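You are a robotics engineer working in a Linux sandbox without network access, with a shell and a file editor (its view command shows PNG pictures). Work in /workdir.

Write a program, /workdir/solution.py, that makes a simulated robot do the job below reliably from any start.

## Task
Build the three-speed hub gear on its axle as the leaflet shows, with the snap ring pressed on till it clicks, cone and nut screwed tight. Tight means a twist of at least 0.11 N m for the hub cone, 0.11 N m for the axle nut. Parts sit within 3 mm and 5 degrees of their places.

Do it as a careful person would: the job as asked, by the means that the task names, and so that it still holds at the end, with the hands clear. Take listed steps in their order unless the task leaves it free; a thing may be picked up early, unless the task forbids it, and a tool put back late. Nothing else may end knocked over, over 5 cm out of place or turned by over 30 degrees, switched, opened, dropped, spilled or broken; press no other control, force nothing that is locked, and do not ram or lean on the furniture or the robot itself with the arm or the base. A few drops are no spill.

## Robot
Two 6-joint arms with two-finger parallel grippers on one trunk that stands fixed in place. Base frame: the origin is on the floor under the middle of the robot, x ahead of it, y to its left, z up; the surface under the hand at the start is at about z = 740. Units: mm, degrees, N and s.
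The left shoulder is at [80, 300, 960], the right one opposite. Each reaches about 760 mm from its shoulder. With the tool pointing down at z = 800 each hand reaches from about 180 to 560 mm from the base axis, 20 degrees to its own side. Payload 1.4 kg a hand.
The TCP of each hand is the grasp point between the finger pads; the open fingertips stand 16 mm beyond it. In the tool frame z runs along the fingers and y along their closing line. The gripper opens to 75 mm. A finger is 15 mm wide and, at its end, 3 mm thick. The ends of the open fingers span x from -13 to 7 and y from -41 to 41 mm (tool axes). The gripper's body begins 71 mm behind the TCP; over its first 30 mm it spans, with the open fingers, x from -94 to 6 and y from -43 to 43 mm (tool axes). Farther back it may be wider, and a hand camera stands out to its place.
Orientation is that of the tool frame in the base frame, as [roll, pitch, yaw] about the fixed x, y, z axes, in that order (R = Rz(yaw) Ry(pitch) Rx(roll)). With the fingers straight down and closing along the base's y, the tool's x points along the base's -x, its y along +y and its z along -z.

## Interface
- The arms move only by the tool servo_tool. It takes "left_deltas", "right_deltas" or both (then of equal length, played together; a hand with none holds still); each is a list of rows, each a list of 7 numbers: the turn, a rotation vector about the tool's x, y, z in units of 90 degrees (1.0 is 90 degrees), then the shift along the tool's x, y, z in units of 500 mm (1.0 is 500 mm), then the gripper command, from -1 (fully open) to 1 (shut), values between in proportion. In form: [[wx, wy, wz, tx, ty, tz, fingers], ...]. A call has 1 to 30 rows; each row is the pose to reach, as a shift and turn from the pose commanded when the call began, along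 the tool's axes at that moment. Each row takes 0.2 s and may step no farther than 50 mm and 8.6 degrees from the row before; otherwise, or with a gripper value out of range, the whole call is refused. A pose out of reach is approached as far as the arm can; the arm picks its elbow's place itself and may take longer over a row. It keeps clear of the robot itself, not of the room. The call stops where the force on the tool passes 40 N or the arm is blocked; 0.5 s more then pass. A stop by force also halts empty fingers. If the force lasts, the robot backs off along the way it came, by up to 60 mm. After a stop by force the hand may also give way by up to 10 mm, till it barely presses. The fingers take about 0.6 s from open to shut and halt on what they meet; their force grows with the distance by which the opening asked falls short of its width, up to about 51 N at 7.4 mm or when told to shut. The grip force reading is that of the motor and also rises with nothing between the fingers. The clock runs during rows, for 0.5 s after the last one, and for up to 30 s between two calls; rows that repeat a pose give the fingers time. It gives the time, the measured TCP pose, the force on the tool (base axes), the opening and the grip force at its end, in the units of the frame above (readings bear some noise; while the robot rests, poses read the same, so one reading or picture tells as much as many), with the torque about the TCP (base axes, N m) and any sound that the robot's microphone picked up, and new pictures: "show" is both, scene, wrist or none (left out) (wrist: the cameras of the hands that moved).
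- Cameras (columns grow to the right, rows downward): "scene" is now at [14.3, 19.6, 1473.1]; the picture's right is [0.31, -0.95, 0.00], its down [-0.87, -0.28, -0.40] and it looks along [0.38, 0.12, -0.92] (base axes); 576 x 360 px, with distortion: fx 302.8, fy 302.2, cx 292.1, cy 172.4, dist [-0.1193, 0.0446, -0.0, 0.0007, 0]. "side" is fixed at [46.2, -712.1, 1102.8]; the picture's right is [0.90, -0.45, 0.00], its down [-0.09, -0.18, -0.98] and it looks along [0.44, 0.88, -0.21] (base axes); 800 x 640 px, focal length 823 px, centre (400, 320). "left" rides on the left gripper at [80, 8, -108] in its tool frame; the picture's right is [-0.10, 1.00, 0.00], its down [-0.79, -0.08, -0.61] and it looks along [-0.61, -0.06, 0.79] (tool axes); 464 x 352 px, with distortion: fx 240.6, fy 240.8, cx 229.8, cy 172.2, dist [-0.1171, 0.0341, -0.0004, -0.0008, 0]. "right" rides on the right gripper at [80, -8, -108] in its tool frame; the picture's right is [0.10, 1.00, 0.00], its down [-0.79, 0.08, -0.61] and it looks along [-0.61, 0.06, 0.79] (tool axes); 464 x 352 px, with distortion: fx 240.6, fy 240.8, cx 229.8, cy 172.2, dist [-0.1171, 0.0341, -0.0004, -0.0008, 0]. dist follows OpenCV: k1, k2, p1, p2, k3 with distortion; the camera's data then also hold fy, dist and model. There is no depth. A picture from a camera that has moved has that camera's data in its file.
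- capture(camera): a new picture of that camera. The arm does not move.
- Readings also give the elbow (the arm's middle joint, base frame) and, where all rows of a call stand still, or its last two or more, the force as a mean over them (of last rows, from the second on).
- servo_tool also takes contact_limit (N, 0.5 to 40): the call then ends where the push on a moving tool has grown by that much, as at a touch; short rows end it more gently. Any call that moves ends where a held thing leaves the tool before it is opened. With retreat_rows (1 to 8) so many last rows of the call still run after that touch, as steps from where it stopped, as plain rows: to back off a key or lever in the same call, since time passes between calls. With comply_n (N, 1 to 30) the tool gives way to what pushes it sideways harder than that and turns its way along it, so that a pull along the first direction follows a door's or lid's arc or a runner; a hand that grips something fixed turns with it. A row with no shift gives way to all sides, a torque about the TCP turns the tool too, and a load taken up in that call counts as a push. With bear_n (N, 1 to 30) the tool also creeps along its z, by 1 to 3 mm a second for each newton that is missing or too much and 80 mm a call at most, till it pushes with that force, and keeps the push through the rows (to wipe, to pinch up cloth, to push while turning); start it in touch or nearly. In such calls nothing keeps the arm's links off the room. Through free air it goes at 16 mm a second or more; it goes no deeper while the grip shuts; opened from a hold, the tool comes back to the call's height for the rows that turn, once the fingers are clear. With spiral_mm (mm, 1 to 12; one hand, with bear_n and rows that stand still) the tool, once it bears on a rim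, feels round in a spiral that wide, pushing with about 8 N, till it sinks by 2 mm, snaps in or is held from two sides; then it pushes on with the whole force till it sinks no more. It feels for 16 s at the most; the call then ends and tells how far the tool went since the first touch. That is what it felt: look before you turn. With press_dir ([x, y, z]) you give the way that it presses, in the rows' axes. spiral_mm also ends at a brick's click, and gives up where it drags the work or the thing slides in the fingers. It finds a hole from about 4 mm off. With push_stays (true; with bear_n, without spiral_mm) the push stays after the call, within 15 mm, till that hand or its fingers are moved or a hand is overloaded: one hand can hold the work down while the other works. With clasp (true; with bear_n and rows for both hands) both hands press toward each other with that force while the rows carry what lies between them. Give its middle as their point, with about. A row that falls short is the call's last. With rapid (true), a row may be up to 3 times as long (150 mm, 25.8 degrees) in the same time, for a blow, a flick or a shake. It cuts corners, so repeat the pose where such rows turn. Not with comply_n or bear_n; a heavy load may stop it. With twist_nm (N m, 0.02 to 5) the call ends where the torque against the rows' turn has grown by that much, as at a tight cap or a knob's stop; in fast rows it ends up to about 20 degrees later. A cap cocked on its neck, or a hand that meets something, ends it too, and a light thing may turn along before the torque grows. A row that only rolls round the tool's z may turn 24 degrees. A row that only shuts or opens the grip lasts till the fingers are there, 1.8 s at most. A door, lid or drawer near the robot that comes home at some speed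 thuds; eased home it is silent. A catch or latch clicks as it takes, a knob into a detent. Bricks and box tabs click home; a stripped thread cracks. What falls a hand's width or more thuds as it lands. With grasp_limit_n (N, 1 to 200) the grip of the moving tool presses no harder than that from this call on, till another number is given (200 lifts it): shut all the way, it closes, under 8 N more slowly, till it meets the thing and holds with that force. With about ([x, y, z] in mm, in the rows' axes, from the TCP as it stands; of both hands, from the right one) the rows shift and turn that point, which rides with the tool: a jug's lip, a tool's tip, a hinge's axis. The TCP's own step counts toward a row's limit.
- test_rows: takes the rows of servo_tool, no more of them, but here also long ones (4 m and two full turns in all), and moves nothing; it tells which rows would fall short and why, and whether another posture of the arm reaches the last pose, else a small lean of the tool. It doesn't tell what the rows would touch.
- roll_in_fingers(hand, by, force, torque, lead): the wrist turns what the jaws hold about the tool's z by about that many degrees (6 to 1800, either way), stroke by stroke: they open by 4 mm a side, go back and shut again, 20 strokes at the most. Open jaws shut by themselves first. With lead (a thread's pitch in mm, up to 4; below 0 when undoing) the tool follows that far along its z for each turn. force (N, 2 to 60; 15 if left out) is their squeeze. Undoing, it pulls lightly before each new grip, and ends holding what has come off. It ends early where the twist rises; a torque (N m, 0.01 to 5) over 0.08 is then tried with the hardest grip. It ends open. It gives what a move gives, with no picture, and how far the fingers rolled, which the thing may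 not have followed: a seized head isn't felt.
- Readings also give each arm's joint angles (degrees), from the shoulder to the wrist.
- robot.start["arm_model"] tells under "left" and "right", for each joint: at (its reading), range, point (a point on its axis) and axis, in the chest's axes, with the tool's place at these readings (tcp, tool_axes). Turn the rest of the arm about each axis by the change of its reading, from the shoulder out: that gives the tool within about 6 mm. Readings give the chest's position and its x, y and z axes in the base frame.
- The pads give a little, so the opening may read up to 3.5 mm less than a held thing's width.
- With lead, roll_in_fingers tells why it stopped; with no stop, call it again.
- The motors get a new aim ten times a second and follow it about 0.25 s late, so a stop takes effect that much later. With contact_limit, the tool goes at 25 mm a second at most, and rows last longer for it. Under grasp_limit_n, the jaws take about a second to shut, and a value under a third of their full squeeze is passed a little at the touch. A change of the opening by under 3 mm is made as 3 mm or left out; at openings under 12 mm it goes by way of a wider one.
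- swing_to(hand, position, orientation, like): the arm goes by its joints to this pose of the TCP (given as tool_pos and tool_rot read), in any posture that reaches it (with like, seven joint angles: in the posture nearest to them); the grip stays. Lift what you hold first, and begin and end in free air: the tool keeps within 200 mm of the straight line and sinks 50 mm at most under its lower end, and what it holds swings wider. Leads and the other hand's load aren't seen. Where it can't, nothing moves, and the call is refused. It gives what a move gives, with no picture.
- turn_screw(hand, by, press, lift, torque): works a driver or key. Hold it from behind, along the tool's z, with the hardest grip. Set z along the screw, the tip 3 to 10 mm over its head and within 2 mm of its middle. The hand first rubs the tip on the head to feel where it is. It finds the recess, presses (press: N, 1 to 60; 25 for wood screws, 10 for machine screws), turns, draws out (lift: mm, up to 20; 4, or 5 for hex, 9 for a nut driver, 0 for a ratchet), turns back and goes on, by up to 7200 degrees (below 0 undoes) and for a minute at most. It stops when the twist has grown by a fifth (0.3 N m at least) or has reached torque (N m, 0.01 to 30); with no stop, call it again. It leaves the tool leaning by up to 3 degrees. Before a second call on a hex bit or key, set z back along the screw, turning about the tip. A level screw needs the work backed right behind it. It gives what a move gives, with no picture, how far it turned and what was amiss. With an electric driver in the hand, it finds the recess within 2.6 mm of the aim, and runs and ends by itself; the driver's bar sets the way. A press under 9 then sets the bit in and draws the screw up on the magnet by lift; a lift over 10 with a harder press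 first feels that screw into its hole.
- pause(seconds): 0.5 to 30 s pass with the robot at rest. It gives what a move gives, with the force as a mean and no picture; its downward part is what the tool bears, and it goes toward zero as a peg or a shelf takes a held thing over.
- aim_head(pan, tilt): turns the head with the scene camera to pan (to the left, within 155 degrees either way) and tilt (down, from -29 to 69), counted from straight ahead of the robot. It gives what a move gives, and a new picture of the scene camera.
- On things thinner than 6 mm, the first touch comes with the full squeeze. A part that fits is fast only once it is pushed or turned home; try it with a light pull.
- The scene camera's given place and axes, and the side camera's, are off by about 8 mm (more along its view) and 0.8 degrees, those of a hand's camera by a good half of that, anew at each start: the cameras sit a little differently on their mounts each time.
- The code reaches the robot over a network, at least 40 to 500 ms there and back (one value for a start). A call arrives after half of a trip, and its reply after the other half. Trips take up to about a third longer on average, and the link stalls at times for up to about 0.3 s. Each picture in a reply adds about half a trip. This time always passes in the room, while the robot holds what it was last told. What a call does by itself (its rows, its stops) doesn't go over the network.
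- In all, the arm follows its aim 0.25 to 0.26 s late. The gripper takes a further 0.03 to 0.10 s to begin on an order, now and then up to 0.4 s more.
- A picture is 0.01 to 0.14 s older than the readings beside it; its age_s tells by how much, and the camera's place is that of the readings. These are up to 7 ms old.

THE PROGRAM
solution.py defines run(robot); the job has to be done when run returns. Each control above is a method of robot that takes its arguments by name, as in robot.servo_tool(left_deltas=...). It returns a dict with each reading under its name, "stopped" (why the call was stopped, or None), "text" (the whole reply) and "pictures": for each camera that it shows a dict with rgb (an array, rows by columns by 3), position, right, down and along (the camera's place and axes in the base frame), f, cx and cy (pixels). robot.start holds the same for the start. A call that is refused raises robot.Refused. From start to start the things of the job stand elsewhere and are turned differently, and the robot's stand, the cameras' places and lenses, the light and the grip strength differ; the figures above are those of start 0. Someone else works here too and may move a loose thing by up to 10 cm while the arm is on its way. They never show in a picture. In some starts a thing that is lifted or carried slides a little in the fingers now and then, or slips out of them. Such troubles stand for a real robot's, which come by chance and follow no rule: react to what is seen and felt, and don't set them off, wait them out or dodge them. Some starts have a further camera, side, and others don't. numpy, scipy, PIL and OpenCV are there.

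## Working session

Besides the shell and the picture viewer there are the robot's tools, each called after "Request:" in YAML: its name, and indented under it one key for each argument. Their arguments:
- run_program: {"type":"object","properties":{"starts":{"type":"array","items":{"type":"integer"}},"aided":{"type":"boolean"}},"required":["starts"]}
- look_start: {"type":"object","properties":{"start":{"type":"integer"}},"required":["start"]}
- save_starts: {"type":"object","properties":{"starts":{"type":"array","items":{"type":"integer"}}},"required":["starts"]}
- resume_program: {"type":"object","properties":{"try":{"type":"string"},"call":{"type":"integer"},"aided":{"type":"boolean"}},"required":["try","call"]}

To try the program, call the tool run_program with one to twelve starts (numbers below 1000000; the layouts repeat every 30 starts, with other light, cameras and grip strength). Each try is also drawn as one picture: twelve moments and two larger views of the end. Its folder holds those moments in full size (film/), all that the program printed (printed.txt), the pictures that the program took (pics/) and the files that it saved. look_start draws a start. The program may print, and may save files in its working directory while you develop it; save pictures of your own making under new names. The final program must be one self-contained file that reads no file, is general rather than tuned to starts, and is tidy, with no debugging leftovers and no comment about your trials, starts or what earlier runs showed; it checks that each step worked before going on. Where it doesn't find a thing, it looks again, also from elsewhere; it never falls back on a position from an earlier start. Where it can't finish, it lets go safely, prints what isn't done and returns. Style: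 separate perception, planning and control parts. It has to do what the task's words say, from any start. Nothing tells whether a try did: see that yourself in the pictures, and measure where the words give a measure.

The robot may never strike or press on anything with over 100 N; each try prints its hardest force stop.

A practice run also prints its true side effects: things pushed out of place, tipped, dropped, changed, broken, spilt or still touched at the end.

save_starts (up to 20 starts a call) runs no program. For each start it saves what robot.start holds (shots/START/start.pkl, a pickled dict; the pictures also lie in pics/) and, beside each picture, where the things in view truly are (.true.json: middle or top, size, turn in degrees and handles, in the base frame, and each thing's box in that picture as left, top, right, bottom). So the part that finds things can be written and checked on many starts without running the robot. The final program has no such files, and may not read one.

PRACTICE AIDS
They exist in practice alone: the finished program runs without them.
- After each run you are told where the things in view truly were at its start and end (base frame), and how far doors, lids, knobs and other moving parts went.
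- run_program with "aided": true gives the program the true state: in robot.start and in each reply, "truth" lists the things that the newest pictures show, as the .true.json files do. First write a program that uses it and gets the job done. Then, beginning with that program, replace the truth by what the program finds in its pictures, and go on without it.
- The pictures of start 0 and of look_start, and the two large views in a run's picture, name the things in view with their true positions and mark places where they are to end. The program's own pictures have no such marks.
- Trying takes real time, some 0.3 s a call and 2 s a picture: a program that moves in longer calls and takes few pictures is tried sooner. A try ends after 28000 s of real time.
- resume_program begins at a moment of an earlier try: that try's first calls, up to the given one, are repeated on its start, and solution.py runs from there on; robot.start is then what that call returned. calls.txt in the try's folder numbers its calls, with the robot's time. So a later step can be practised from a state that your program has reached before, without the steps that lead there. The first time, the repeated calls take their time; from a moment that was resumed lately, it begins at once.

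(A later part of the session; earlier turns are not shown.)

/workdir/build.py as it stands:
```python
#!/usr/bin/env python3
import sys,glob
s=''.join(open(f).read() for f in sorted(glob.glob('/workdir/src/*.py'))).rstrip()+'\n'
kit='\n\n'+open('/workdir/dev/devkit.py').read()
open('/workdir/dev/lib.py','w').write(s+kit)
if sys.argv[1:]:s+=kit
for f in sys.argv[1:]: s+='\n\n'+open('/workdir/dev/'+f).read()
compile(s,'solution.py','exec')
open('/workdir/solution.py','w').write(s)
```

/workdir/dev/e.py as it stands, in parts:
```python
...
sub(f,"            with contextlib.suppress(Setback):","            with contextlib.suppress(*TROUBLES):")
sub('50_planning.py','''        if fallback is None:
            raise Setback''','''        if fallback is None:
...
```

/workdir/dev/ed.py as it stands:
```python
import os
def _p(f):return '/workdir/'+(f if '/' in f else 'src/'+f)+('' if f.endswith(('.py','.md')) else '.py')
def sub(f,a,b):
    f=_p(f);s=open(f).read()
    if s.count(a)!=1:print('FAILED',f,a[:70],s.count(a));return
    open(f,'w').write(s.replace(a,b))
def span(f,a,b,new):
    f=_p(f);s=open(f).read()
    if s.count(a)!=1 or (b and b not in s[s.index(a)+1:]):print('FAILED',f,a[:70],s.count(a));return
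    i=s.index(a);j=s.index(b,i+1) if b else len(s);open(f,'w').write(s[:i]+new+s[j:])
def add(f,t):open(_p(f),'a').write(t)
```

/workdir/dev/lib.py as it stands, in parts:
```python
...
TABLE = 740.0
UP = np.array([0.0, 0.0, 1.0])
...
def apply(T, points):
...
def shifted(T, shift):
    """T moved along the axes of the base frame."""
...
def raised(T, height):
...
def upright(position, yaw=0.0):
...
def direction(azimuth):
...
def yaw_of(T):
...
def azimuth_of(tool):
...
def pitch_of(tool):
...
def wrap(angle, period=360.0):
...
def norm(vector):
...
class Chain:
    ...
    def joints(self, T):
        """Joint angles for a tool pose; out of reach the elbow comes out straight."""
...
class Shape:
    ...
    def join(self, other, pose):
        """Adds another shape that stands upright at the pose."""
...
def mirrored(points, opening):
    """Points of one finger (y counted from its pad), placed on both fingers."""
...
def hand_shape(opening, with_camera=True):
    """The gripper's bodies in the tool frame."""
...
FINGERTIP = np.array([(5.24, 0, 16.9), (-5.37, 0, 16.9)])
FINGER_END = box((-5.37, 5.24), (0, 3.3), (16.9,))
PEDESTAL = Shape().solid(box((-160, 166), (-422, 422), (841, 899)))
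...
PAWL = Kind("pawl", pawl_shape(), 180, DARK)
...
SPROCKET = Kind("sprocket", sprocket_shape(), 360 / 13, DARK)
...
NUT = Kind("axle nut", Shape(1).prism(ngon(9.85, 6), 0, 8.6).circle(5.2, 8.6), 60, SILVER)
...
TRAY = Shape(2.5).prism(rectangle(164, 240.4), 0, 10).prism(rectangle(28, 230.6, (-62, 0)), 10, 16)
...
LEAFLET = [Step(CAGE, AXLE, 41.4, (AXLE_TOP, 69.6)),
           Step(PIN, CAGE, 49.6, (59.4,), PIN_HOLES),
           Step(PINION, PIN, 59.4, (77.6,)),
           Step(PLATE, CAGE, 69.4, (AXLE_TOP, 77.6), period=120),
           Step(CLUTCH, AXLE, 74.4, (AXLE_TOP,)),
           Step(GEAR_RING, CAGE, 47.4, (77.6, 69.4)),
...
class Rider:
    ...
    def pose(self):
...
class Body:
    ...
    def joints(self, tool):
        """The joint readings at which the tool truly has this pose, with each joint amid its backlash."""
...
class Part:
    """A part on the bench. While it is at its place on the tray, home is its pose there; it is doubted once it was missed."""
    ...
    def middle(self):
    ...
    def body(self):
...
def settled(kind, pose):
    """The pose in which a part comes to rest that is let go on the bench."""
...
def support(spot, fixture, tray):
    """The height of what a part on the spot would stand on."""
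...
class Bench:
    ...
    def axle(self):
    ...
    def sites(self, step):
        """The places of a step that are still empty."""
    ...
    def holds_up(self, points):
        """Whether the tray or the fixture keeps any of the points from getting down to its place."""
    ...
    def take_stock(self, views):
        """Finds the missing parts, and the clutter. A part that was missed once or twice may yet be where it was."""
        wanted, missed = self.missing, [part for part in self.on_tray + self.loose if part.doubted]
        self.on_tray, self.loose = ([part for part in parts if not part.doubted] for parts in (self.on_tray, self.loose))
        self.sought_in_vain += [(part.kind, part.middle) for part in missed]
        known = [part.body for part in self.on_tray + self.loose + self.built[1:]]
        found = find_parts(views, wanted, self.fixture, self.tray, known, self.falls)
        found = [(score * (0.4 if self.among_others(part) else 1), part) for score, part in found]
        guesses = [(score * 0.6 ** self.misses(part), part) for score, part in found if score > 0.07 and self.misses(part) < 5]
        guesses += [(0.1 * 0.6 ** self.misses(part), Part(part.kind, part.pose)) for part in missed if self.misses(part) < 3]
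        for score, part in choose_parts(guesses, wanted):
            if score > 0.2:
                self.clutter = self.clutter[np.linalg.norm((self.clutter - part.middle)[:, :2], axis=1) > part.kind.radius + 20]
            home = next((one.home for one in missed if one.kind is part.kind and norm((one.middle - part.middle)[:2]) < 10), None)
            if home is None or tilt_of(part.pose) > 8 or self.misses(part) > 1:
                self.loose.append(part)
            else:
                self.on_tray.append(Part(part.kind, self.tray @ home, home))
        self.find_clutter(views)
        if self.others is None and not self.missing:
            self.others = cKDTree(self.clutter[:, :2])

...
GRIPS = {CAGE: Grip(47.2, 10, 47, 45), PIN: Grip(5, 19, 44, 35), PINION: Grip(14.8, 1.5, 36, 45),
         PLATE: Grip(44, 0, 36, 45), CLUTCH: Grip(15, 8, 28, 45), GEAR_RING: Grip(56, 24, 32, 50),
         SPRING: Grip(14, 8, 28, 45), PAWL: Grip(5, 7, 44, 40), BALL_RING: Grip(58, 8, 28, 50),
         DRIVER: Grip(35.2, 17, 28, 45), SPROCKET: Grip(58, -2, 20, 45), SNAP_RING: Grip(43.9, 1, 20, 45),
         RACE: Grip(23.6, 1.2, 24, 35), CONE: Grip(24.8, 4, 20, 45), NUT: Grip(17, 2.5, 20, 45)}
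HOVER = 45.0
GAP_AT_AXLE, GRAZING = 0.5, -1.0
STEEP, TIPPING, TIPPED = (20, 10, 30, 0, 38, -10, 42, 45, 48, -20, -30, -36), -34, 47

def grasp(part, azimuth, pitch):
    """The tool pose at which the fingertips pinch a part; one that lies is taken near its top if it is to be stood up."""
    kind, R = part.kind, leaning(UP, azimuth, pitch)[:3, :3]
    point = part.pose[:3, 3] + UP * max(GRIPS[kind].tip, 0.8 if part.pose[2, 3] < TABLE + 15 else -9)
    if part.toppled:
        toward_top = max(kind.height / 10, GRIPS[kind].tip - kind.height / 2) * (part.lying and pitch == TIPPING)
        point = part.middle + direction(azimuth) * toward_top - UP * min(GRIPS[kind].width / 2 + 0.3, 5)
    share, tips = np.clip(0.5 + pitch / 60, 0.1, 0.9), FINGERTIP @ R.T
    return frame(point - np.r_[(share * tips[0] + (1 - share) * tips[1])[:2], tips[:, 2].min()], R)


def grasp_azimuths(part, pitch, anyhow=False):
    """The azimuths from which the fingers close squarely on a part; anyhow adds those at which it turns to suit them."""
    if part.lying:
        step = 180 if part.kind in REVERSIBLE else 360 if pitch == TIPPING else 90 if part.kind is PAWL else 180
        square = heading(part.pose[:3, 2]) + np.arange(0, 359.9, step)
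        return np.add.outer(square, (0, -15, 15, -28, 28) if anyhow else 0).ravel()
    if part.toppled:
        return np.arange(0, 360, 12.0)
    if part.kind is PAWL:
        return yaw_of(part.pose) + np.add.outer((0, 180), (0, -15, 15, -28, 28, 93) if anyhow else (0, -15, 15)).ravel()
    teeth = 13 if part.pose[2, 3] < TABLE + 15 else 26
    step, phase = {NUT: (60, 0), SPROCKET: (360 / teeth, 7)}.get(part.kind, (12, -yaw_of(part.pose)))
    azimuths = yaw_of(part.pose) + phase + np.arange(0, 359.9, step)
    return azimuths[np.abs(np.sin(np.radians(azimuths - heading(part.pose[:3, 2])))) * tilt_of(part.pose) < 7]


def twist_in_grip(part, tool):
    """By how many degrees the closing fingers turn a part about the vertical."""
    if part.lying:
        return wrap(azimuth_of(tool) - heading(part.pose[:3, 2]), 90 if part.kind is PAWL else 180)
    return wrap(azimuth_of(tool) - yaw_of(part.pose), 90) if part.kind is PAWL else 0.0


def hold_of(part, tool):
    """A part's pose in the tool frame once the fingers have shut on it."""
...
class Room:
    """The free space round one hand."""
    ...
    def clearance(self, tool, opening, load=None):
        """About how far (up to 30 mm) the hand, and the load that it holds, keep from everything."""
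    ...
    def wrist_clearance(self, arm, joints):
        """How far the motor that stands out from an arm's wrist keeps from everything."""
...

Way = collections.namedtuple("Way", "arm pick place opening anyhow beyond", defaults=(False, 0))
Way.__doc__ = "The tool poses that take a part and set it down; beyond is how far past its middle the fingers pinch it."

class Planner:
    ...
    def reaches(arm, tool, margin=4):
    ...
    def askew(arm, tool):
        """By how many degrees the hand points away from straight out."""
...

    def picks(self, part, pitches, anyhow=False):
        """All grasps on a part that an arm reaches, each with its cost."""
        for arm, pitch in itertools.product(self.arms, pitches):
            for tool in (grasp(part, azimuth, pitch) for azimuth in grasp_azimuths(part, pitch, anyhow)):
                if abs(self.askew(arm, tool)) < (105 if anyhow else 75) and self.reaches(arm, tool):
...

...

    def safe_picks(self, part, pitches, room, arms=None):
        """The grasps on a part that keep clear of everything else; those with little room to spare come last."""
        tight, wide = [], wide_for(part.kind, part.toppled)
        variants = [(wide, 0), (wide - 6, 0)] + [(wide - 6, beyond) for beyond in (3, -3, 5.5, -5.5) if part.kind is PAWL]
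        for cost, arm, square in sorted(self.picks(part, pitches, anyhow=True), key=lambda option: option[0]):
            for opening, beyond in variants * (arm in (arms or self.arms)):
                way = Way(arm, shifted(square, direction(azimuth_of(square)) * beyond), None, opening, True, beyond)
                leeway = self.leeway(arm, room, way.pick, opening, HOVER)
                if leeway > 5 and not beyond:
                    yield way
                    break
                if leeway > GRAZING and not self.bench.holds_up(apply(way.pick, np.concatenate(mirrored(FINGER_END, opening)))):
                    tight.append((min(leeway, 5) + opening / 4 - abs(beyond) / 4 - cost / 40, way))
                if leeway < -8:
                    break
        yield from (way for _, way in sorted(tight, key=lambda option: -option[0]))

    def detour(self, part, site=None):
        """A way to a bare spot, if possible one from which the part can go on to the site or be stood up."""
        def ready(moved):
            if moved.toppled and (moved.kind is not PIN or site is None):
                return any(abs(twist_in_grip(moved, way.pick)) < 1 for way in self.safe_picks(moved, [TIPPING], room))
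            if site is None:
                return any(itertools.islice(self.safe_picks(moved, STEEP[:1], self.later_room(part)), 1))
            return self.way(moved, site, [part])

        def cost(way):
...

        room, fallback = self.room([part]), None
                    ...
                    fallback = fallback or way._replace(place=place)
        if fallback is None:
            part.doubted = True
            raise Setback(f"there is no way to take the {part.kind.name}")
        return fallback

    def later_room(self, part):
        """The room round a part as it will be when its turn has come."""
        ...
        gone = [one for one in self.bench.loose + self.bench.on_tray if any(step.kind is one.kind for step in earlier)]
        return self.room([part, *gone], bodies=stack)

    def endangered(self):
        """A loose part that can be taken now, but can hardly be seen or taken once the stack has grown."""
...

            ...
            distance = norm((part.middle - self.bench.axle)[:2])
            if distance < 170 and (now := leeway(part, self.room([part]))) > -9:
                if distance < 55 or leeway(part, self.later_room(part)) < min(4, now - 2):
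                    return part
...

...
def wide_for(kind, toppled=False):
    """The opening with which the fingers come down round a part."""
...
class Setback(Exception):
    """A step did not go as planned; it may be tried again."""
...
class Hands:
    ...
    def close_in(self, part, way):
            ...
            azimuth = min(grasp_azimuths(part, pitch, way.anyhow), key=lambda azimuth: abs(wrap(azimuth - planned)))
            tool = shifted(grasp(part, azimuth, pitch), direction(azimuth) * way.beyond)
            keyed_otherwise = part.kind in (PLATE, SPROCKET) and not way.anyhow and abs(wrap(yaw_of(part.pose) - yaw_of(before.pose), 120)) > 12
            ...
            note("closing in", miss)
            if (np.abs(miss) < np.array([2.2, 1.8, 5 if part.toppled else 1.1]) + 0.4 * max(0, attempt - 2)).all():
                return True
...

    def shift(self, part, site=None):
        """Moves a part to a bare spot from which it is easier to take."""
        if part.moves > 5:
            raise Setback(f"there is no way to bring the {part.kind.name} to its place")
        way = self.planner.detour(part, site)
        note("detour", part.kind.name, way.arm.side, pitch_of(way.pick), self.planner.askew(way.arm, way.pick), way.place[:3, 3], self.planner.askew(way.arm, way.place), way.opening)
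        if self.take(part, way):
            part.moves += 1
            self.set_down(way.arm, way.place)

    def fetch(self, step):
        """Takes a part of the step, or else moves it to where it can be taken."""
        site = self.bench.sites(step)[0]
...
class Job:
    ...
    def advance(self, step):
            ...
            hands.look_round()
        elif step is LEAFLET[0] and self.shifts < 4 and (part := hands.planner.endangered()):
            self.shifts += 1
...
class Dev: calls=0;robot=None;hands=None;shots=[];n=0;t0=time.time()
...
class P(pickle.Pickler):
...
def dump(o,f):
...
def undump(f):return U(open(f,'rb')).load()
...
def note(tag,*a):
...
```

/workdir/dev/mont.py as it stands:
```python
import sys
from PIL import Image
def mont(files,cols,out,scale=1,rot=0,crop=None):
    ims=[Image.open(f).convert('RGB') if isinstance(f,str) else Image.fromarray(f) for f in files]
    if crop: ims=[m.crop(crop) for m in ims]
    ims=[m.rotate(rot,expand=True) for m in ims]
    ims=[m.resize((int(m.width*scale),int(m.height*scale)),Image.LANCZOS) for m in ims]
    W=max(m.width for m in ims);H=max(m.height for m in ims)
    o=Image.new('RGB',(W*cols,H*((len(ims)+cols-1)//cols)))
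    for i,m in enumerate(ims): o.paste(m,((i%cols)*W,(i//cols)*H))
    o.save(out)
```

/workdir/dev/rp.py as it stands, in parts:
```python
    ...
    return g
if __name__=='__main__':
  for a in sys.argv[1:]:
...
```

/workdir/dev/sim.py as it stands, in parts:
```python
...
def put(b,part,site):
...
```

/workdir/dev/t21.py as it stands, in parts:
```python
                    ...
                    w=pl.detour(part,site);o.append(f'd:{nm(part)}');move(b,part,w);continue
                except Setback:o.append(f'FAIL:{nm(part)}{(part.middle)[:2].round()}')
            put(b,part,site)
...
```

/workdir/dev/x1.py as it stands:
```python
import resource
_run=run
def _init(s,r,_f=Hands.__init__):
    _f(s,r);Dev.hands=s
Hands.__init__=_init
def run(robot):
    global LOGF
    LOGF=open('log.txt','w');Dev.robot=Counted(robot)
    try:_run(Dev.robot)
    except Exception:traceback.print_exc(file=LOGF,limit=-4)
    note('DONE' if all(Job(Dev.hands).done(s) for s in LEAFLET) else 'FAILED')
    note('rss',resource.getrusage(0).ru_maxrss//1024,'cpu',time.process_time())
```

```bash
cd /workdir/dev; cat > t38.py <<'E'
from dv import *
def who(P,b,part,arm,t,op):
    best=[]
    for nm,bodies,pts in [(p.kind.name.split()[-1],[p.body],[]) for p in b.on_tray+b.loose+b.built if p is not part and norm((p.middle-part.middle)[:2])<300]+[('tray',[(TRAY,b.tray)],[]),('clutter',[],[b.clutter]),('ped',[(PEDESTAL,np.eye(4))],[])]:
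        r=Room(bodies,pts);c=[(r.clearance(raised(t,z),op)-.04*z,z) for z in (0,8,18,30,45)]
        best+=[(round(min(c)[0]),nm,min(c)[1]),(round(r.wrist_clearance(arm,arm.body.joints(t))),nm+'/wrist',0)]
    return sorted(best)[:2]
d,name,xy=sys.argv[1:4];xy=np.array(eval(xy))
_,h=undump(f'../runs/{d}.pkl');Dev.hands=h;P=h.planner;b=h.bench
part=min(b.loose,key=lambda p:norm(p.middle[:2]-xy));print(part.kind.name,part.middle,b.axle)
room=P.room([part]);op=wide_for(part.kind)-6;out=[]
for arm in h.arms:
  for pitch in (-30,-20,-10,0,10,20,30,38,42,45,48,50,52):
    for az in np.arange(0,360,4):
        t=grasp(part,az,pitch)
        if P.reaches(arm,t,2):
            l=min([room.wrist_clearance(arm,arm.body.joints(t))]+[room.clearance(raised(t,z),op)-.04*z for z in (0,8,18,30,45)])
            out.append((l,arm,pitch,az,t))
out.sort(key=lambda x:-x[0]);print(len(out))
for l,arm,pitch,az,t in out[:int(name)]:print(round(l,1),arm.side,pitch,wrap(az),round(P.askew(arm,t)),P.reaches(arm,t),[z for z in (15,30,45) if P.reaches(arm,raised(t,z))],arm.body.joints(t).round(),who(P,b,part,arm,t,op))
E
./py t38.py 070_start216/cp_survey 8 557,9;./py t38.py 070_start216/cp_built18 8 557,9; ./py t38.py 070_start225/cp_built6 8 681,78
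```

```text
hub cone [557.43   9.48 746.85] [510.03  38.17 740.  ]
473
0.1 right 30 56.0 24 True [15, 30, 45] [ 29.  67.  38.  48. -13. -19.] [(0, 'axle', 0), (17, 'pin', 0)]
-0.1 right 30 48.0 16 True [15, 30, 45] [ 30.  66.  41.  45.  -8. -12.] [(0, 'axle', 0), (13, 'pin', 0)]
-0.1 right 30 52.0 20 True [15, 30, 45] [ 29.  67.  40.  46. -11. -15.] [(0, 'axle', 0), (15, 'pin', 0)]
-0.7 right 30 44.0 12 True [15, 30, 45] [30. 66. 42. 44. -6. -8.] [(-1, 'axle', 45), (11, 'pin', 0)]
-0.9 right 42 76.0 45 True [15, 30, 45] [ 24.  64.  49.  38. -31. -38.] [(-1, 'axle', 30), (-1, 'sprocket', 0)]
-0.9 right 38 76.0 45 True [15, 30, 45] [ 25.  66.  43.  45. -28. -39.] [(-1, 'axle', 30), (10, 'sprocket', 0)]
-1.0 right 30 60.0 28 True [15, 30, 45] [ 29.  68.  37.  50. -15. -23.] [(-1, 'axle', 0), (17, 'pin', 0)]
-1.0 right 38 72.0 41 True [15, 30, 45] [ 26.  65.  46.  41. -26. -35.] [(-1, 'axle', 0), (9, 'sprocket', 0)]
hub cone [557.43   9.48 746.85] [510.03  38.17 740.  ]
473
-0.9 right -30 -84.0 -115 False [] [ 19.  84.  13.  76. -29. 109.] [(-1, 'axle', 0), (3, 'ring', 45)]
-1.1 right -20 -88.0 -120 False [] [ 22.  83.  11.  80. -19. 115.] [(-1, 'axle', 0), (3, 'cage', 30)]
-1.4 right -30 -88.0 -119 False [] [ 19.  77.  28.  66. -28. 114.] [(-1, 'axle', 0), (2, 'ring', 45)]
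-3.0 right 48 96.0 65 True [15, 30, 45] [ 21.  77.  24.  63. -46. -63.] [(-3, 'tray', 0), (-1, 'axle', 0)]
-4.3 right 45 96.0 65 True [15, 30] [ 22.  78.  19.  67. -43. -63.] [(-4, 'sprocket', 0), (-3, 'ring', 0)]
-6.0 right 45 92.0 61 True [15, 30, 45] [ 22.  73.  30.  58. -41. -57.] [(-6, 'sprocket', 0), (-4, 'ring', 0)]
-6.8 right 45 88.0 57 True [15, 30, 45] [ 23.  70.  38.  50. -40. -52.] [(-7, 'sprocket', 0), (-6, 'ring', 0)]
-7.5 right 42 96.0 65 False [] [ 23.  81.  13.  72. -40. -63.] [(-7, 'ring', 0), (-7, 'sprocket', 0)]
planet pinion [680.87  77.54 745.  ] [509.52  76.84 740.  ]
82
2.2 left 48 -56.0 -37 False [] [-13.  85.  10.  46.  32.  28.] [(2, 'driver', 8), (5, 'axle', 0)]
-0.5 left 50 -56.0 -37 True [15, 30, 45] [-12.  81.  20.  39.  33.  27.] [(-1, 'axle', 0), (-1, 'cage', 0)]
-2.3 left 42 -24.0 -4 True [15, 30, 45] [-18.  79.  22.  39.   5.  -0.] [(-2, 'driver', 0), (8, 'cage', 30)]
-2.4 left 42 -20.0 0 True [15, 30, 45] [-18.  79.  22.  39.   2.  -4.] [(-2, 'cage', 18), (1, 'axle', 8)]
-2.5 left 42 -36.0 -16 False [] [-16.  82.  15.  44.  14.  10.] [(-2, 'driver', 0), (11, 'axle', 0)]
-2.6 left 42 -32.0 -12 True [15, 30] [-17.  80.  18.  41.  11.   7.] [(-3, 'driver', 0), (11, 'axle', 0)]
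-2.9 left 45 -20.0 0 True [15, 30, 45] [-18.  74.  33.  29.   2.  -4.] [(-3, 'cage', 30), (1, 'axle', 8)]
-2.9 left 48 -20.0 0 True [15, 30, 45] [-18.  71.  41.  21.   2.  -4.] [(-3, 'axle', 0), (-3, 'cage', 30)]
```

```bash
cd /workdir/dev; cat > e1.py <<'E'
from ed import *
F='50_planning'
sub(F,'''def grasp(part, azimuth, pitch):
    """The tool pose at which the fingertips pinch a part; one that lies is taken near its top if it is to be stood up."""
''','''def grasp(part, azimuth, pitch, offset=(0, 0)):
    """The tool pose at which the fingertips pinch a part, offset outward and upward; one that lies is taken near its top
    if it is to be stood up."""
''')
sub(F,'''    share, tips = np.clip(0.5 + pitch / 60, 0.1, 0.9), FINGERTIP @ R.T
''','''    point = point + direction(azimuth) * offset[0] + UP * offset[1]
    share, tips = np.clip(0.5 + pitch / 60, 0.1, 0.9), FINGERTIP @ R.T
''')
sub(F,'''    step, phase = {NUT: (60, 0), SPROCKET: (360 / teeth, 7)}.get(part.kind, (12, -yaw_of(part.pose)))
    azimuths = yaw_of(part.pose) + phase + np.arange(0, 359.9, step)
''','''    step, phase = {NUT: (60, 0), SPROCKET: (360 / teeth, 7)}.get(part.kind, (6 if anyhow else 12, -yaw_of(part.pose)))
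    azimuths = yaw_of(part.pose) + phase + np.add.outer(np.arange(0, 359.9, step), (0, -10, 10, -20, 20) if anyhow and part.kind is NUT else 0).ravel()
''')
sub(F,'''    return wrap(azimuth_of(tool) - yaw_of(part.pose), 90) if part.kind is PAWL else 0.0
''','''    period = {PAWL: 90, NUT: 60}.get(part.kind)
    return wrap(azimuth_of(tool) - yaw_of(part.pose), period) if period and not part.toppled else 0.0
''')
sub(F,'''Way = collections.namedtuple("Way", "arm pick place opening anyhow beyond", defaults=(False, 0))
Way.__doc__ = "The tool poses that take a part and set it down; beyond is how far past its middle the fingers pinch it."''','''Way = collections.namedtuple("Way", "arm pick place opening anyhow offset", defaults=(False, (0, 0)))
Way.__doc__ = "The tool poses that take a part and set it down; the offset is how much farther out and higher than usual it is pinched."''')
span(F,'    def picks(self, part, pitches, anyhow=False):','            for tool in (grasp','''    def picks(self, part, pitches, anyhow=False, arms=None):
        """All grasps on a part that an arm reaches, each with its cost."""
        for arm, pitch in itertools.product(arms or self.arms, pitches):
''')
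span(F,'    def safe_picks(','    def detour(','''    def safe_picks(self, part, pitches, room, arms=None):
        """The grasps on a part that keep clear of everything else; those with little room to spare come last."""
        tight, kind, wide = [], part.kind, wide_for(part.kind, part.toppled)
        offsets = [(0, 0)] + [(beyond, 0) for beyond in (3, -3, 5.5, -5.5) if kind is PAWL]
        offsets += [(0, min(5, (kind.height - GRIPS[kind].tip) / 2))] * (not part.toppled and not kind.flat)
        variants = [(wide, (0, 0))] + [(wide - 6, offset) for offset in offsets]
        for cost, arm, square in sorted(self.picks(part, pitches, True, arms), key=lambda option: option[0]):
            for opening, offset in variants:
                way = Way(arm, shifted(square, direction(azimuth_of(square)) * offset[0] + UP * offset[1]), None, opening, True, offset)
                leeway = self.leeway(arm, room, way.pick, opening, HOVER)
                if leeway > 5 and not any(offset):
                    yield way
                    break
                if leeway > GRAZING and not self.bench.holds_up(apply(way.pick, np.concatenate(mirrored(FINGER_END, opening)))):
                    tight.append((min(leeway, 5) + opening / 4 - norm(offset) / 4 - cost / 40, way))
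                if leeway < -8:
                    break
        yield from (way for _, way in sorted(tight, key=lambda option: -option[0]))

    def obstacles(self, part):
        """The loose parts that are in the way of the grasp that would suit a part best without them."""
        way = next(self.safe_picks(part, STEEP, self.room(self.bench.loose + [part])), None)
        return [one for one in self.bench.loose if way and one is not part and self.leeway(way.arm, Room([one.body]), way.pick, way.opening, HOVER) < 3]

''')
sub(F,'''        if fallback is None:
            part.doubted = True
            raise Setback(f"there is no way to take the {part.kind.name}")
        return fallback
''','''        return fallback
''')
sub(F,'''    def later_room(self, part):''','''    def later_room(self, part, without=()):''')
sub(F,'''        return self.room([part, *gone], bodies=stack)''','''        return self.room([part, *gone, *without], bodies=stack)''')
sub(F,'''(now := leeway(part, self.room([part]))) > -9:
                if distance < 55 or leeway(part, self.later_room(part)) < min(4, now - 2):''','''(now := leeway(part, self.room(self.bench.loose))) > -9:
                if distance < 55 or leeway(part, self.later_room(part, self.bench.loose)) < min(4, now - 2):''')
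F='70_handling'
sub(F,'tool = shifted(grasp(part, azimuth, pitch), direction(azimuth) * way.beyond)','tool = grasp(part, azimuth, pitch, way.offset)')
sub(F,'''            if (np.abs(miss) < np.array([2.2, 1.8, 5 if part.toppled else 1.1]) + 0.4 * max(0, attempt - 2)).all():''','''            grounded = way.anyhow and apply(arm.tool, np.concatenate(hand_shape(round(way.opening)).hulls))[:, 2].min() < TABLE + 2
            if (np.abs(miss) < np.array([2.2, 1.8, 5 if part.toppled or grounded else 1.1]) + 0.4 * max(0, attempt - 2)).all():''')
span(F,'    def shift(self','        note("detour"','''    def shift(self, part, site=None):
        """Moves a part to a bare spot from which it is easier to take, or else another one that is in its way."""
        if part.moves > 5:
            raise Setback(f"there is no way to bring the {part.kind.name} to its place")
        way = self.planner.detour(part, site)
        if way is None:
            detours = ((one, self.planner.detour(one)) for one in self.planner.obstacles(part) if one.moves < 3)
            part, way = next((detour for detour in detours if detour[1]), (part, None))
        if way is None:
            part.doubted = True
            raise Setback(f"there is no way to take the {part.kind.name}")
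''')
sub('80_job','self.shifts < 4','self.shifts < 6')
E
./py e1.py; cd ..; ./build.py x1.py; cd dev; grep -n "beyond" ../src/*.py | cut -c1-140; cat > t36.py <<'E'
from dv import *
from sim import put
import copy
nm=lambda p:p.kind.name.split()[-1]
def move(b,part,w):
    part.pose=settled(part.kind,w.place@hold_of(part,w.pick));part.home=None
    if part in b.on_tray:b.on_tray.remove(part);b.loose.append(part)
def shift(pl,b,part,site,o,tag):
    w=pl.detour(part,site)
    if w is None:
        part,w=next((d for d in ((one,pl.detour(one)) for one in pl.obstacles(part)) if d[1]),(part,None));tag+='O'
    if w is None:o.append(f'FAIL:{nm(part)}{(part.middle)[:2].round()}');return False
    l=pl.leeway(w.arm,pl.room([part]),w.pick,w.opening,HOVER)
    o.append(f'{tag}:{nm(part)}({pitch_of(w.pick):.0f}'+(f',{l:.0f}' if l<5 else '')+(f',{w.offset[0]:.0f}/{w.offset[1]:.0f}' if any(w.offset) else '')+')');move(b,part,w);return True
def fetch(pl,b,step,o,only=None):
    for tries in range(7):
        site=b.sites(step)[0];parts=[only] if only else sorted([p for p in b.on_tray+b.loose if p.kind is step.kind],key=lambda p:p.toppled)
        if not parts:parts=[Part(step.kind,np.eye(4))];b.loose+=parts;o.append('missing:'+nm(parts[0]));return parts[0],site
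        part,way=next(((p,w) for p in parts for w in[pl.way(p,site)] if w),(parts[0],None))
        if way or not shift(pl,b,part,site,o,'d'):return part,site
    o.append('LOOP');return part,site
def early(pl,b,o):
    for k in range(6):
        part=pl.endangered()
        if not part or not shift(pl,b,part,None,o,'e'):break
def load(n):
    _,h=undump(f'../runs/{n.replace("_","_start")}/cp_survey.pkl');Dev.hands=h;return h.planner,h.bench
if __name__=='__main__':
  rng=np.random.default_rng(int(os.environ.get('SEED',0)));J=float(os.environ.get('J',0))
  for n in sys.argv[1:]:
    pl,b=load(n);o=[];t=time.time()
    for p in b.loose:p.pose=shifted(p.pose,(*rng.normal(0,J,2),0))
    early(pl,b,o)
    for step in LEAFLET:
        while b.sites(step):put(b,*fetch(pl,b,step,o))
    print(n,int(n[4:])%30,b.axle[:2].round(),' '.join(o),round(time.time()-t),flush=True)
E
echo "068_180 070_211 070_212 064_123 070_214 070_215 070_216 064_127 068_188 064_129 068_190 061_131 066_12 070_223 067_44" > la.txt; echo "070_225 070_226 066_17 066_18 067_49 070_230 057_51 068_202 067_53 067_24 068_205 068_206 070_237 068_208 066_29" > lb.txt
(./py t36.py $(cat la.txt) > /tmp/a.txt 2>&1 &  ./py t36.py $(cat lb.txt) > /tmp/b.txt 2>&1; wait); cut -c1-220 /tmp/a.txt /tmp/b.txt
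```

```text
../src/45_calibration.py:21:        """Places the camera and the hands by the newest calibration, and by the errors found beyond it."""
../src/50_planning.py:243:        offsets = [(0, 0)] + [(beyond, 0) for beyond in (3, -3, 5.5, -5.5) if kind is PAWL]
068_180 0 [459.  75.] d:pawl(30) d:pawl(-34) 38
070_211 1 [443.  78.]  17
070_212 2 [417. -65.] d:pawl(-10) 17
064_123 3 [416. -87.] d:pawl(45) 19
070_214 4 [422.  41.] d:cage(20) 24
070_215 5 [506. -14.] d:pawl(42,3,0/4) d:pawl(30) 17
070_216 6 [510.  38.] e:cone(30,1,0/5) e:nut(45,-0) 31
064_127 7 [507. 143.] d:spring(30) d:spring(-34) d:pawl(30) 25
068_188 8 [ 461. -337.] d:pinion(48,5) d:pawl(-36) d:pawl(-30,4) 15
064_129 9 [506.  41.] d:pawl(48,3,0/4) d:nut(45) 15
068_190 10 [459.  74.] d:spring(42) d:pawl(30) 32
061_131 11 [468.  76.]  22
066_12 12 [399. 125.] d:pinion(0) d:pawl(38) d:nut(20) 30
070_223 13 [405. -23.]  15
067_44 14 [457. 143.]  12
070_225 15 [510.  77.] d:nut(45) 18
070_226 16 [443. -28.] d:pawl(20) 23
066_17 17 [452.  91.]  15
066_18 18 [407.  66.]  15
067_49 19 [453. -65.] e:pinion(45,3) 38
070_230 20 [460. 131.]  18
057_51 21 [461. 195.] e:pinion(48,4,0/4) e:clutch(-10,5,0/5) 33
068_202 22 [405.  89.] d:pawl(-20) d:cone(38) 36
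067_53 23 [519. -15.]  12
067_24 24 [453.  77.] d:nut(20) 19
068_205 25 [459.  85.]  16
068_206 26 [ 451. -117.] e:cone(45) e:pawl(0,1,6/0) d:pawl(20) d:pawl(-34) 30
070_237 27 [397.  68.] d:pinion(-36,3) d:nut(0) 28
068_208 28 [408.  24.] e:spring(45,0) d:pawl(-36) 28
066_29 29 [518. -76.]  13
```

```bash
cd /workdir/dev; cat > e1.py <<'E'
from ed import *
F='50_planning'
sub(F,'''[(0, min(5, (kind.height - GRIPS[kind].tip) / 2))] * (not part.toppled and not kind.flat)''','''[(0, min(5, kind.height - GRIPS[kind].tip - 4.5))] * (not part.toppled and not kind.flat)''')
sub(F,'opening / 4 - norm(offset) / 4 - cost / 40','opening / 4 - abs(offset[0]) / 4 - offset[1] / 2 - cost / 40')
E
./py e1.py; cd ..; ./build.py x1.py; cd dev; cat > t39.py <<'E'
from t36 import *
rng=np.random.default_rng(int(os.environ.get('SEED',0)));N=int(os.environ.get('N',2))
tot=bad=0
for n in sys.argv[1:]:
    pl,b=load(n);o=[];t=time.time();early(pl,b,o);o=[]
    hull=cKDTree(b.bare)
    for step in LEAFLET:
        while b.sites(step):
            parts=[p for p in b.loose if p.kind is step.kind and not p.toppled]
            for k in range(N*bool(parts)):
                part=parts[0];keep=[(p,p.pose.copy()) for p in b.loose];room=pl.room([part])
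                for _ in range(50):
                    xy=part.middle[:2]+direction(rng.uniform(0,360))[:2]*rng.uniform(40,100)
                    if room.tree.query((*xy,TABLE+5))[0]>part.kind.radius+8 and hull.query(xy)[0]<60 and xy[0]>205 and support(np.r_[xy,0],b.fixture,b.tray)==TABLE and min(norm(xy-a.chain.base[:2]) for a in pl.arms)<680:break
                else:continue
                part.pose=upright((*xy,TABLE),rng.uniform(0,360));oo=[];fetch(pl,b,step,oo,part);tot+=1
                if any(x.startswith(('FAIL','LOOP')) for x in oo):
                    bad+=1;print(n,step.kind.name,xy.round(),'from axle',(xy-b.axle[:2]).round(),'reach',[round(norm(xy-a.chain.base[:2])) for a in pl.arms],oo[-2:],flush=True)
                    part.pose=upright((*xy,TABLE),yaw_of(part.pose));dump((0,Dev.hands),f'/tmp/bad_{n}_{bad}.pkl')
                for p,q in keep:p.pose=q
            parts=[p for p in b.on_tray+b.loose if p.kind is step.kind];put(b,parts[0],b.sites(step)[0])
print('total',tot,'bad',bad)
E
(./py t39.py $(cat la.txt) > /tmp/a.txt 2>&1 &  ./py t39.py $(cat lb.txt) > /tmp/b.txt 2>&1; wait); cut -c1-220 /tmp/a.txt /tmp/b.txt
```

```text
070_216 planet pinion [560.  47.] from axle [50.  9.] reach [561, 609] ['FAIL:pinion[560.  47.]']
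064_129 pawl [ 719. -192.] from axle [ 213. -233.] reach [823, 668] ['FAIL:pawl[ 719. -192.]']
064_129 pawl [ 696. -150.] from axle [ 190. -192.] reach [779, 653] ['FAIL:pawl[ 696. -150.]']
total 388 bad 3
070_225 axle nut [679.  34.] from axle [169. -43.] reach [673, 703] ['FAIL:nut[679.  34.]']
total 388 bad 1
```

```bash
cd /workdir/dev; cat > t35.py <<'E'
from t36 import *
_,h=undump('../runs/070_start225/cp_built6.pkl');Dev.hands=h;o=[];fetch(h.planner,h.bench,LEAFLET[2],o);print(o)
E
./py t35.py; (J=1.5 SEED=1 ./py t36.py $(cat la.txt) > /tmp/a.txt 2>&1 &  J=1.5 SEED=2 ./py t36.py $(cat lb.txt) > /tmp/b.txt 2>&1 &) ; cd ..; awk '/way pinion pin/{n++} n>=2 && n<=6' runs/070_start212/log.txt | grep -v -E "down|closing|locate" | cut -c1-175 | sed -n 1,135p
```

```text
['d:pinion(42,1,0/4)']
   c248 way pinion pin right 44.0 5.6 -1.8
   c248 turn right 57.7 -11.7 78.3 1
   c257 gripped 46.8 47.2
   c258 turned [-2.1  0.5  0.1  0.2 -0.3  0.3] 79.8
   c280 gripped 3.6 5 5
[19 c291] gauge pinion pin 0.6 [-15.2  -5.1 156.7] tilt [0.3 0.3] yaw -7.8 | [0.75 0.73 0.6 ] 0.99 [17.8  0.  31.1] [ 0.3  0.3 41.1 80.9]
   c291 hold [17.8  0.  31.1] [17.7  0.  31.3]
checkpoint over3_291 call 291 t 483
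[20 c297] gauge pinion pin 0.82 [-16.4  -6.8  63.3] tilt [-0.1 -0.3] yaw -7.7 | [0.71 0.74 0.82] 0.86 [16.6  0.2 31. ] [ 0.4  0.5 41.5 80.7]
   c298 lined [-2.1 -1.3 -0.3]
   c299 lined [-0.   0.7 -0.2]
   c300 ENTER pinion pin 59.4 [-0.4  0.3 -3.3] [-0.3, -0.5, 2.3]
[21 c303] gauge pinion pin 0.76 [-15.1  -5.3  55.9] tilt [0.3 0.2] yaw -7.9 | [0.69 0.74 0.76] 0.86 [16.7  0.2 31. ] [ 0.4  0.5 41.5 80.6]
   c304 SEAT pinion pin [ 1.  -0.1 -0.2] [-4.0, -1.4, 8.4]
[22 c310] gauge pinion pin 0.77 [-14.6  -5.1  49.6] tilt [0.3 0.2] yaw -7.6 | [0.67 0.74 0.77] 0.94  [ 0.4  0.5 41.5 80.9]
checkpoint built3 call 311 t 497
   c311 way pinion pin left 44.0 -0.4 1.2
   c340 gripped 3.6 5 5
[29 c351] gauge pinion pin 0.53 [  2.   22.4 159.5] tilt [ 0.1 -0.2] yaw -32.0 | [0.77 0.77 0.53] 0.95 [19.5  0.2 27.9] [ 0.3  0.6 41.2 81.3]
   c351 hold [19.5  0.2 27.9] [17.6  0.  31.4]
checkpoint over4_351 call 351 t 526
[30 c357] gauge pinion pin 0.78 [ 0.5 18.7 63.2] tilt [ 0.6 -0.6] yaw -31.9 | [0.71 0.73 0.78] 0.88 [18.9  0.1 27.5] [ 0.4  0.5 41.3 81.5]
   c358 lined [-1.2 -1.7 -0.4]
   c359 lined [-0.9 -1.5 -0.9]
   c360 lined [-1.  -0.3 -0.5]
   c361 lined [-1.  -0.4 -2.1]
   c362 lined [-1.2 -0.8  0.9]
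   c363 lined [-0.9 -0.9 -0.5]
   c364 ENTER pinion pin 59.4 [-0.3 -2.  -0.6] [-5.0, 7.3, 9.7]
[31 c368] gauge pinion pin 0.8 [ 1.2 17.4 62.6] tilt [0.4 0.3] yaw -32.1 | [0.72 0.74 0.8 ] 0.85 [18.7 -0.  27.7] [ 0.3  0.5 41.4 81.6]
   c369 lined [-1.4  0.5 -1.4]
   c370 lined [-1.3 -1.7 -1.3]
   c371 lined [-1.4 -1.6 -0.5]
   c372 lined [-1.1 -0.2 -0.2]
   c373 lined [-1.4 -0.4 -0.4]
   c374 lined [-0.6 -1.2 -1.1]
   c375 ENTER pinion pin 59.4 [-1.2 -1.3 -0.8] [-0.8, 7.6, 11.9]
[32 c379] gauge pinion pin 0.77 [ 3.  17.7 64.1] tilt [0.2 0.7] yaw -32.1 | [0.71 0.72 0.77] 0.91 [18.8  0.  27.7] [ 0.4  0.5 41.3 82.1]
   c380 lined [-1.4  1.9  0.8]
   c381 lined [-0.3  1.3  0.6]
   c382 lined [-0.3  0.9 -0.1]
   c383 lined [-0.5  0.1  0.2]
   c384 ENTER pinion pin 59.4 [-1.2  0.9 -0.8] [-3.0, 6.3, 9.6]
[33 c388] gauge pinion pin 0.78 [ 2.3 18.2 61.8] tilt [-0.3 -1. ] yaw -31.7 | [0.71 0.73 0.78] 0.87 [19.   0.  27.8] [ 0.1  0.4 41.4 81.8]
   c389 lined [-0.9 -1.6 -1.4]
   c390 lined [-1.2 -0.4 -0.5]
   c391 lined [-1.3 -0.5 -0.3]
   c392 lined [-1.7 -0.3 -0.8]
   c393 lined [-1.5 -1.8 -0.8]
   c394 lined [-1.2 -1.9 -0.2]
   c395 ENTER pinion pin 59.4 [-0.4 -1.3 -0.9] [-2.4, 5.7, 8.1]
[34 c399] gauge pinion pin 0.81 [ 3.6 17.8 63.8] tilt [0.2 0.7] yaw -32.2 | [0.71 0.75 0.81] 0.92 [19.   0.  27.7] [ 0.3  0.5 41.4 82.3]
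   c400 lined [0.5 5.7 1.3]
   c401 lined [1.4 5.  2.3]
   c402 lined [1.5 4.7 2. ]
   c403 lined [1.4 4.4 0.9]
   c404 lined [1.2 4.1 0.4]
   c405 lined [-0.4  3.3  1.4]
   c406 ENTER pinion pin 59.4 [-1.1  2.8 -0.9] [1.9, 6.9, 12.7]
[35 c410] gauge pinion pin 0.79 [-4.4 17.1 61.3] tilt [ 1.6 -0.1] yaw -32.8 | [0.69 0.73 0.79] 0.82 [18.8  0.  27.9] [ 0.5  0.6 41.4 81.7]
   c411 lined [-0.7 -8.5 -0.5]
   c411 SETBACK the left hand is held up
checkpoint setback411 call 411 t 584
checkpoint recovered413 call 413 t 586
[36 c423] gauge pinion pin 0.56 [  3.6  17.4 158.3] tilt [ 0.1 -1.1] yaw -31.9 | [0.76 0.76 0.56] 0.97 [19.5  0.1 28.1] [ 0.3  0.6 41.1 81.4]
   c423 hold [19.5  0.1 28.1] [17.5  0.  31.5]
checkpoint over4_423 call 423 t 595
[37 c429] gauge pinion pin 0.77 [ 1.7 17.7 64.4] tilt [ 0.  -0.6] yaw -31.7 | [0.73 0.73 0.77] 0.9 [18.8  0.  27.8] [ 0.2  0.4 41.4 82. ]
   c430 lined [-0.7 -1.   0.2]
   c431 lined [-0.7 -1.2  0.6]
   c432 lined [-0.9 -1.2  0.1]
   c433 lined [-0.8 -1.2 -0.7]
   c434 lined [-0.5 -0.6 -1.7]
   c435 lined [-0.5  0.2 -0.4]
   c436 ENTER pinion pin 59.4 [-0.5 -0.6 -0.5] [-2.2, 2.8, 6.6]
[38 c440] gauge pinion pin 0.66 [ 2.1 17.4 63.2] tilt [-0.3  0.2] yaw -31.7 | [0.72 0.74 0.66] 0.83 [19.   0.1 27.6] [ 0.   0.4 41.4 81.8]
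   c441 lined [-0.6 -0.2 -1.4]
   c442 ENTER pinion pin 59.4 [-0.9 -0.5 -1.1] [-2.9, 3.5, 8.6]
[39 c446] gauge pinion pin 0.74 [ 2.8 17.7 63.4] tilt [0.4 0.4] yaw -32.0 | [0.7  0.74 0.74] 0.93 [19.   0.1 27.5] [ 0.3  0.5 41.3 82. ]
   c447 lined [-0.7  0.6 -1.4]
   c448 ENTER pinion pin 59.4 [-1.5  0.7 -1.1] [-2.5, 5.4, 12.5]
[40 c452] gauge pinion pin 0.73 [ 3.2 18.4 59.7] tilt [ 0.1 -1. ] yaw -31.7 | [0.71 0.72 0.73] 0.93 [20.3 -0.  28.8] [ 0.3  0.5 41.4 82.1]
   c453 lined [-2.1  1.2 -2.4]
   c454 lined [-0.9 -1.6 -1.3]
   c455 lined [-1.4 -0.3 -1.2]
   c456 lined [-1.6 -0.6 -0.8]
   c457 lined [-1.4 -0.8 -1.1]
   c458 lined [-0.7 -2.1 -0.4]
   c459 ENTER pinion pin 59.4 [-1.5 -0.5 -2. ] [-0.4, 3.2, 5.7]
[41 c462] gauge pinion pin 0.77 [ 2.5 17.9 59.4] tilt [-0.5 -1.3] yaw -31.4 | [0.7  0.74 0.77] 0.86 [19.6 -0.  27.9] [-0.1  0.3 41.5 81.9]
[42 c466] gauge pinion pin 0.76 [ 3.7 18.3 64.2] tilt [-0.  -1.8] yaw -31.2 | [0.71 0.73 0.76] 0.92 [19.8 -0.1 28.2] [ 0.4  0.5 41.3 82.2]
   c467 lined [-0.2 -0.5 -1.3]
   c468 ENTER pinion pin 59.4 [-0.4 -0.1 -1.8] [-1.0, 3.8, 3.5]
[43 c471] gauge pinion pin 0.78 [ 2.4 17.1 58.5] tilt [-0.5 -0.5] yaw -30.9 | [0.7  0.75 0.78] 0.85 [19.7 -0.  28.1] [-0.   0.4 41.4 81.7]
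[44 c475] gauge pinion pin 0.71 [ 2.  17.2 65. ] tilt [-0.4 -0.5] yaw -30.5 | [0.74 0.74 0.71] 0.88 [19.1 -0.  27.5] [ 0.2  0.4 41.3 81.6]
   c476 lined [-0.5  0.1  2.1]
   c477 lined [-0.1 -0.6  0.7]
   c478 ENTER pinion pin 59.4 [ 0.2  0.3 -0.8] [-4.0, 5.6, 7.0]
[45 c482] gauge pinion pin 0.7 [ 3.5 17.6 61.1] tilt [ 0.6 -0.8] yaw -30.2 | [0.71 0.73 0.7 ] 0.9 [20.2 -0.  28.2] [ 0.4  0.5 41.3 82. ]
   c483 lined [-2.  -2.1 -0.6]
   c484 lined [-1.2 -0.9 -1.9]
   c485 lined [-1.4  0.5 -0.7]
   c486 lined [-1.8  0.1 -2.1]
   c487 lined [-2.1  0.2 -1.6]
   c488 lined [-1.8 -0.6 -1.2]
   c489 ENTER pinion pin 59.4 [-0.8 -0.6 -2.7] [-0.3, 5.2, 5.5]
[46 c492] gauge pinion pin 0.69 [ 2.  16.9 58.4] tilt [-0.2 -0.4] yaw -30.1 | [0.71 0.74 0.69] 0.78 [19.6 -0.  27.5] [ 0.1  0.4 41.4 82.2]
[47 c496] gauge pinion pin 0.77 [ 2.9 16.3 66.8] tilt [-1.   0.5] yaw -30.1 | [0.67 0.74 0.77] 0.86 [19.4 -0.  28.3] [ 0.   0.4 41.4 81.8]
   c497 lined [5.4 4.8 4.3]
   c497 SETBACK the left hand is held up
checkpoint setback497 call 497 t 663
   c499 aside 45.6 [-0.7  0.  -0.7]
checkpoint recovered510 call 510 t 672
   c510 way pinion pin left 44.0 0.4 3.0
   c528 gripped 3.8 5 5
[51 c539] gauge pinion pin 0.6 [  0.7  19.3 156.7] tilt [ 0.4 -1.4] yaw -31.9 | [0.76 0.76 0.6 ] 0.96 [18.6  0.1 30.6] [ 0.4  0.6 41.2 81.9]
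   c539 hold [18.6  0.1 30.6] [17.6  0.  31.3]
checkpoint over4_539 call 539 t 691
[52 c545] gauge pinion pin 0.68 [ 0.6 18.1 63.6] tilt [ 0.3 -0.6] yaw -31.5 | [0.7  0.76 0.68] 0.82 [17.6  0.1 31.5] [ 0.2  0.4 41.4 82.2]
   c546 lined [-1.1 -0.9  0.2]
   c547 lined [-0.7 -1.4 -0.7]
   c548 lined [ 0.1 -0.7 -0.7]
   c549 ENTER pinion pin 59.4 [-0.4 -0.1 -3.2] [-0.5, 0.8, 2.2]
[53 c552] gauge pinion pin 0.77 [ 2.4 16.7 56.1] tilt [0.3 0.1] yaw -31.6 | [0.71 0.74 0.77] 0.83 [18.1  0.2 30.9] [ 0.3  0.5 41.4 82.4]
   c553 SEAT pinion pin [ 0.3  0.6 -0.2] [-0.1, 0.8, 2.9]
[54 c559] gauge pinion pin 0.76 [ 2.8 16.5 49. ] tilt [1.  0.2] yaw -32.4 | [0.71 0.72 0.76] 0.87  [ 0.4  0.6 40.9 81.6]
checkpoint built4 call 560 t 706
   c560 way planet pinion left 36.0 -3.8 -2.4
   c580 gripped 14.2 14.8 14.8
[58 c591] gauge planet pinion 0.83 [  3.3  14.7 158.3] tilt [0.1 1.5] yaw -63.8 | [0.77 0.74 0.72 0.83] 0.94 [ 2.3 -0.3 22.1] [ 0.2  0.3 41.  81.2] [  2.7  16.2  49.6 -32.8]
   c591 hold [ 2.3 -0.3 22.1] [ 5.4  0.  18.6]
checkpoint over5_591 call 591 t 727
[59 c597] gauge planet pinion 0.79 [ 3.1 18.  81.4] tilt [ 1.1 -0.7] yaw -64.0 | [0.7  0.73 0.7  0.79] 0.92 [ 2.3 -0.4 22.2] [ 0.4  0.2 41.2 81.8] [  2.7  16.1  49.7 -32.2]
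   c598 lined [ 0.2 -0.1 -1. ]
   c599 ENTER planet pinion 77.6 [ 0.1 -0.1 -4.1] [0.2, -0.8, 2.1]
```

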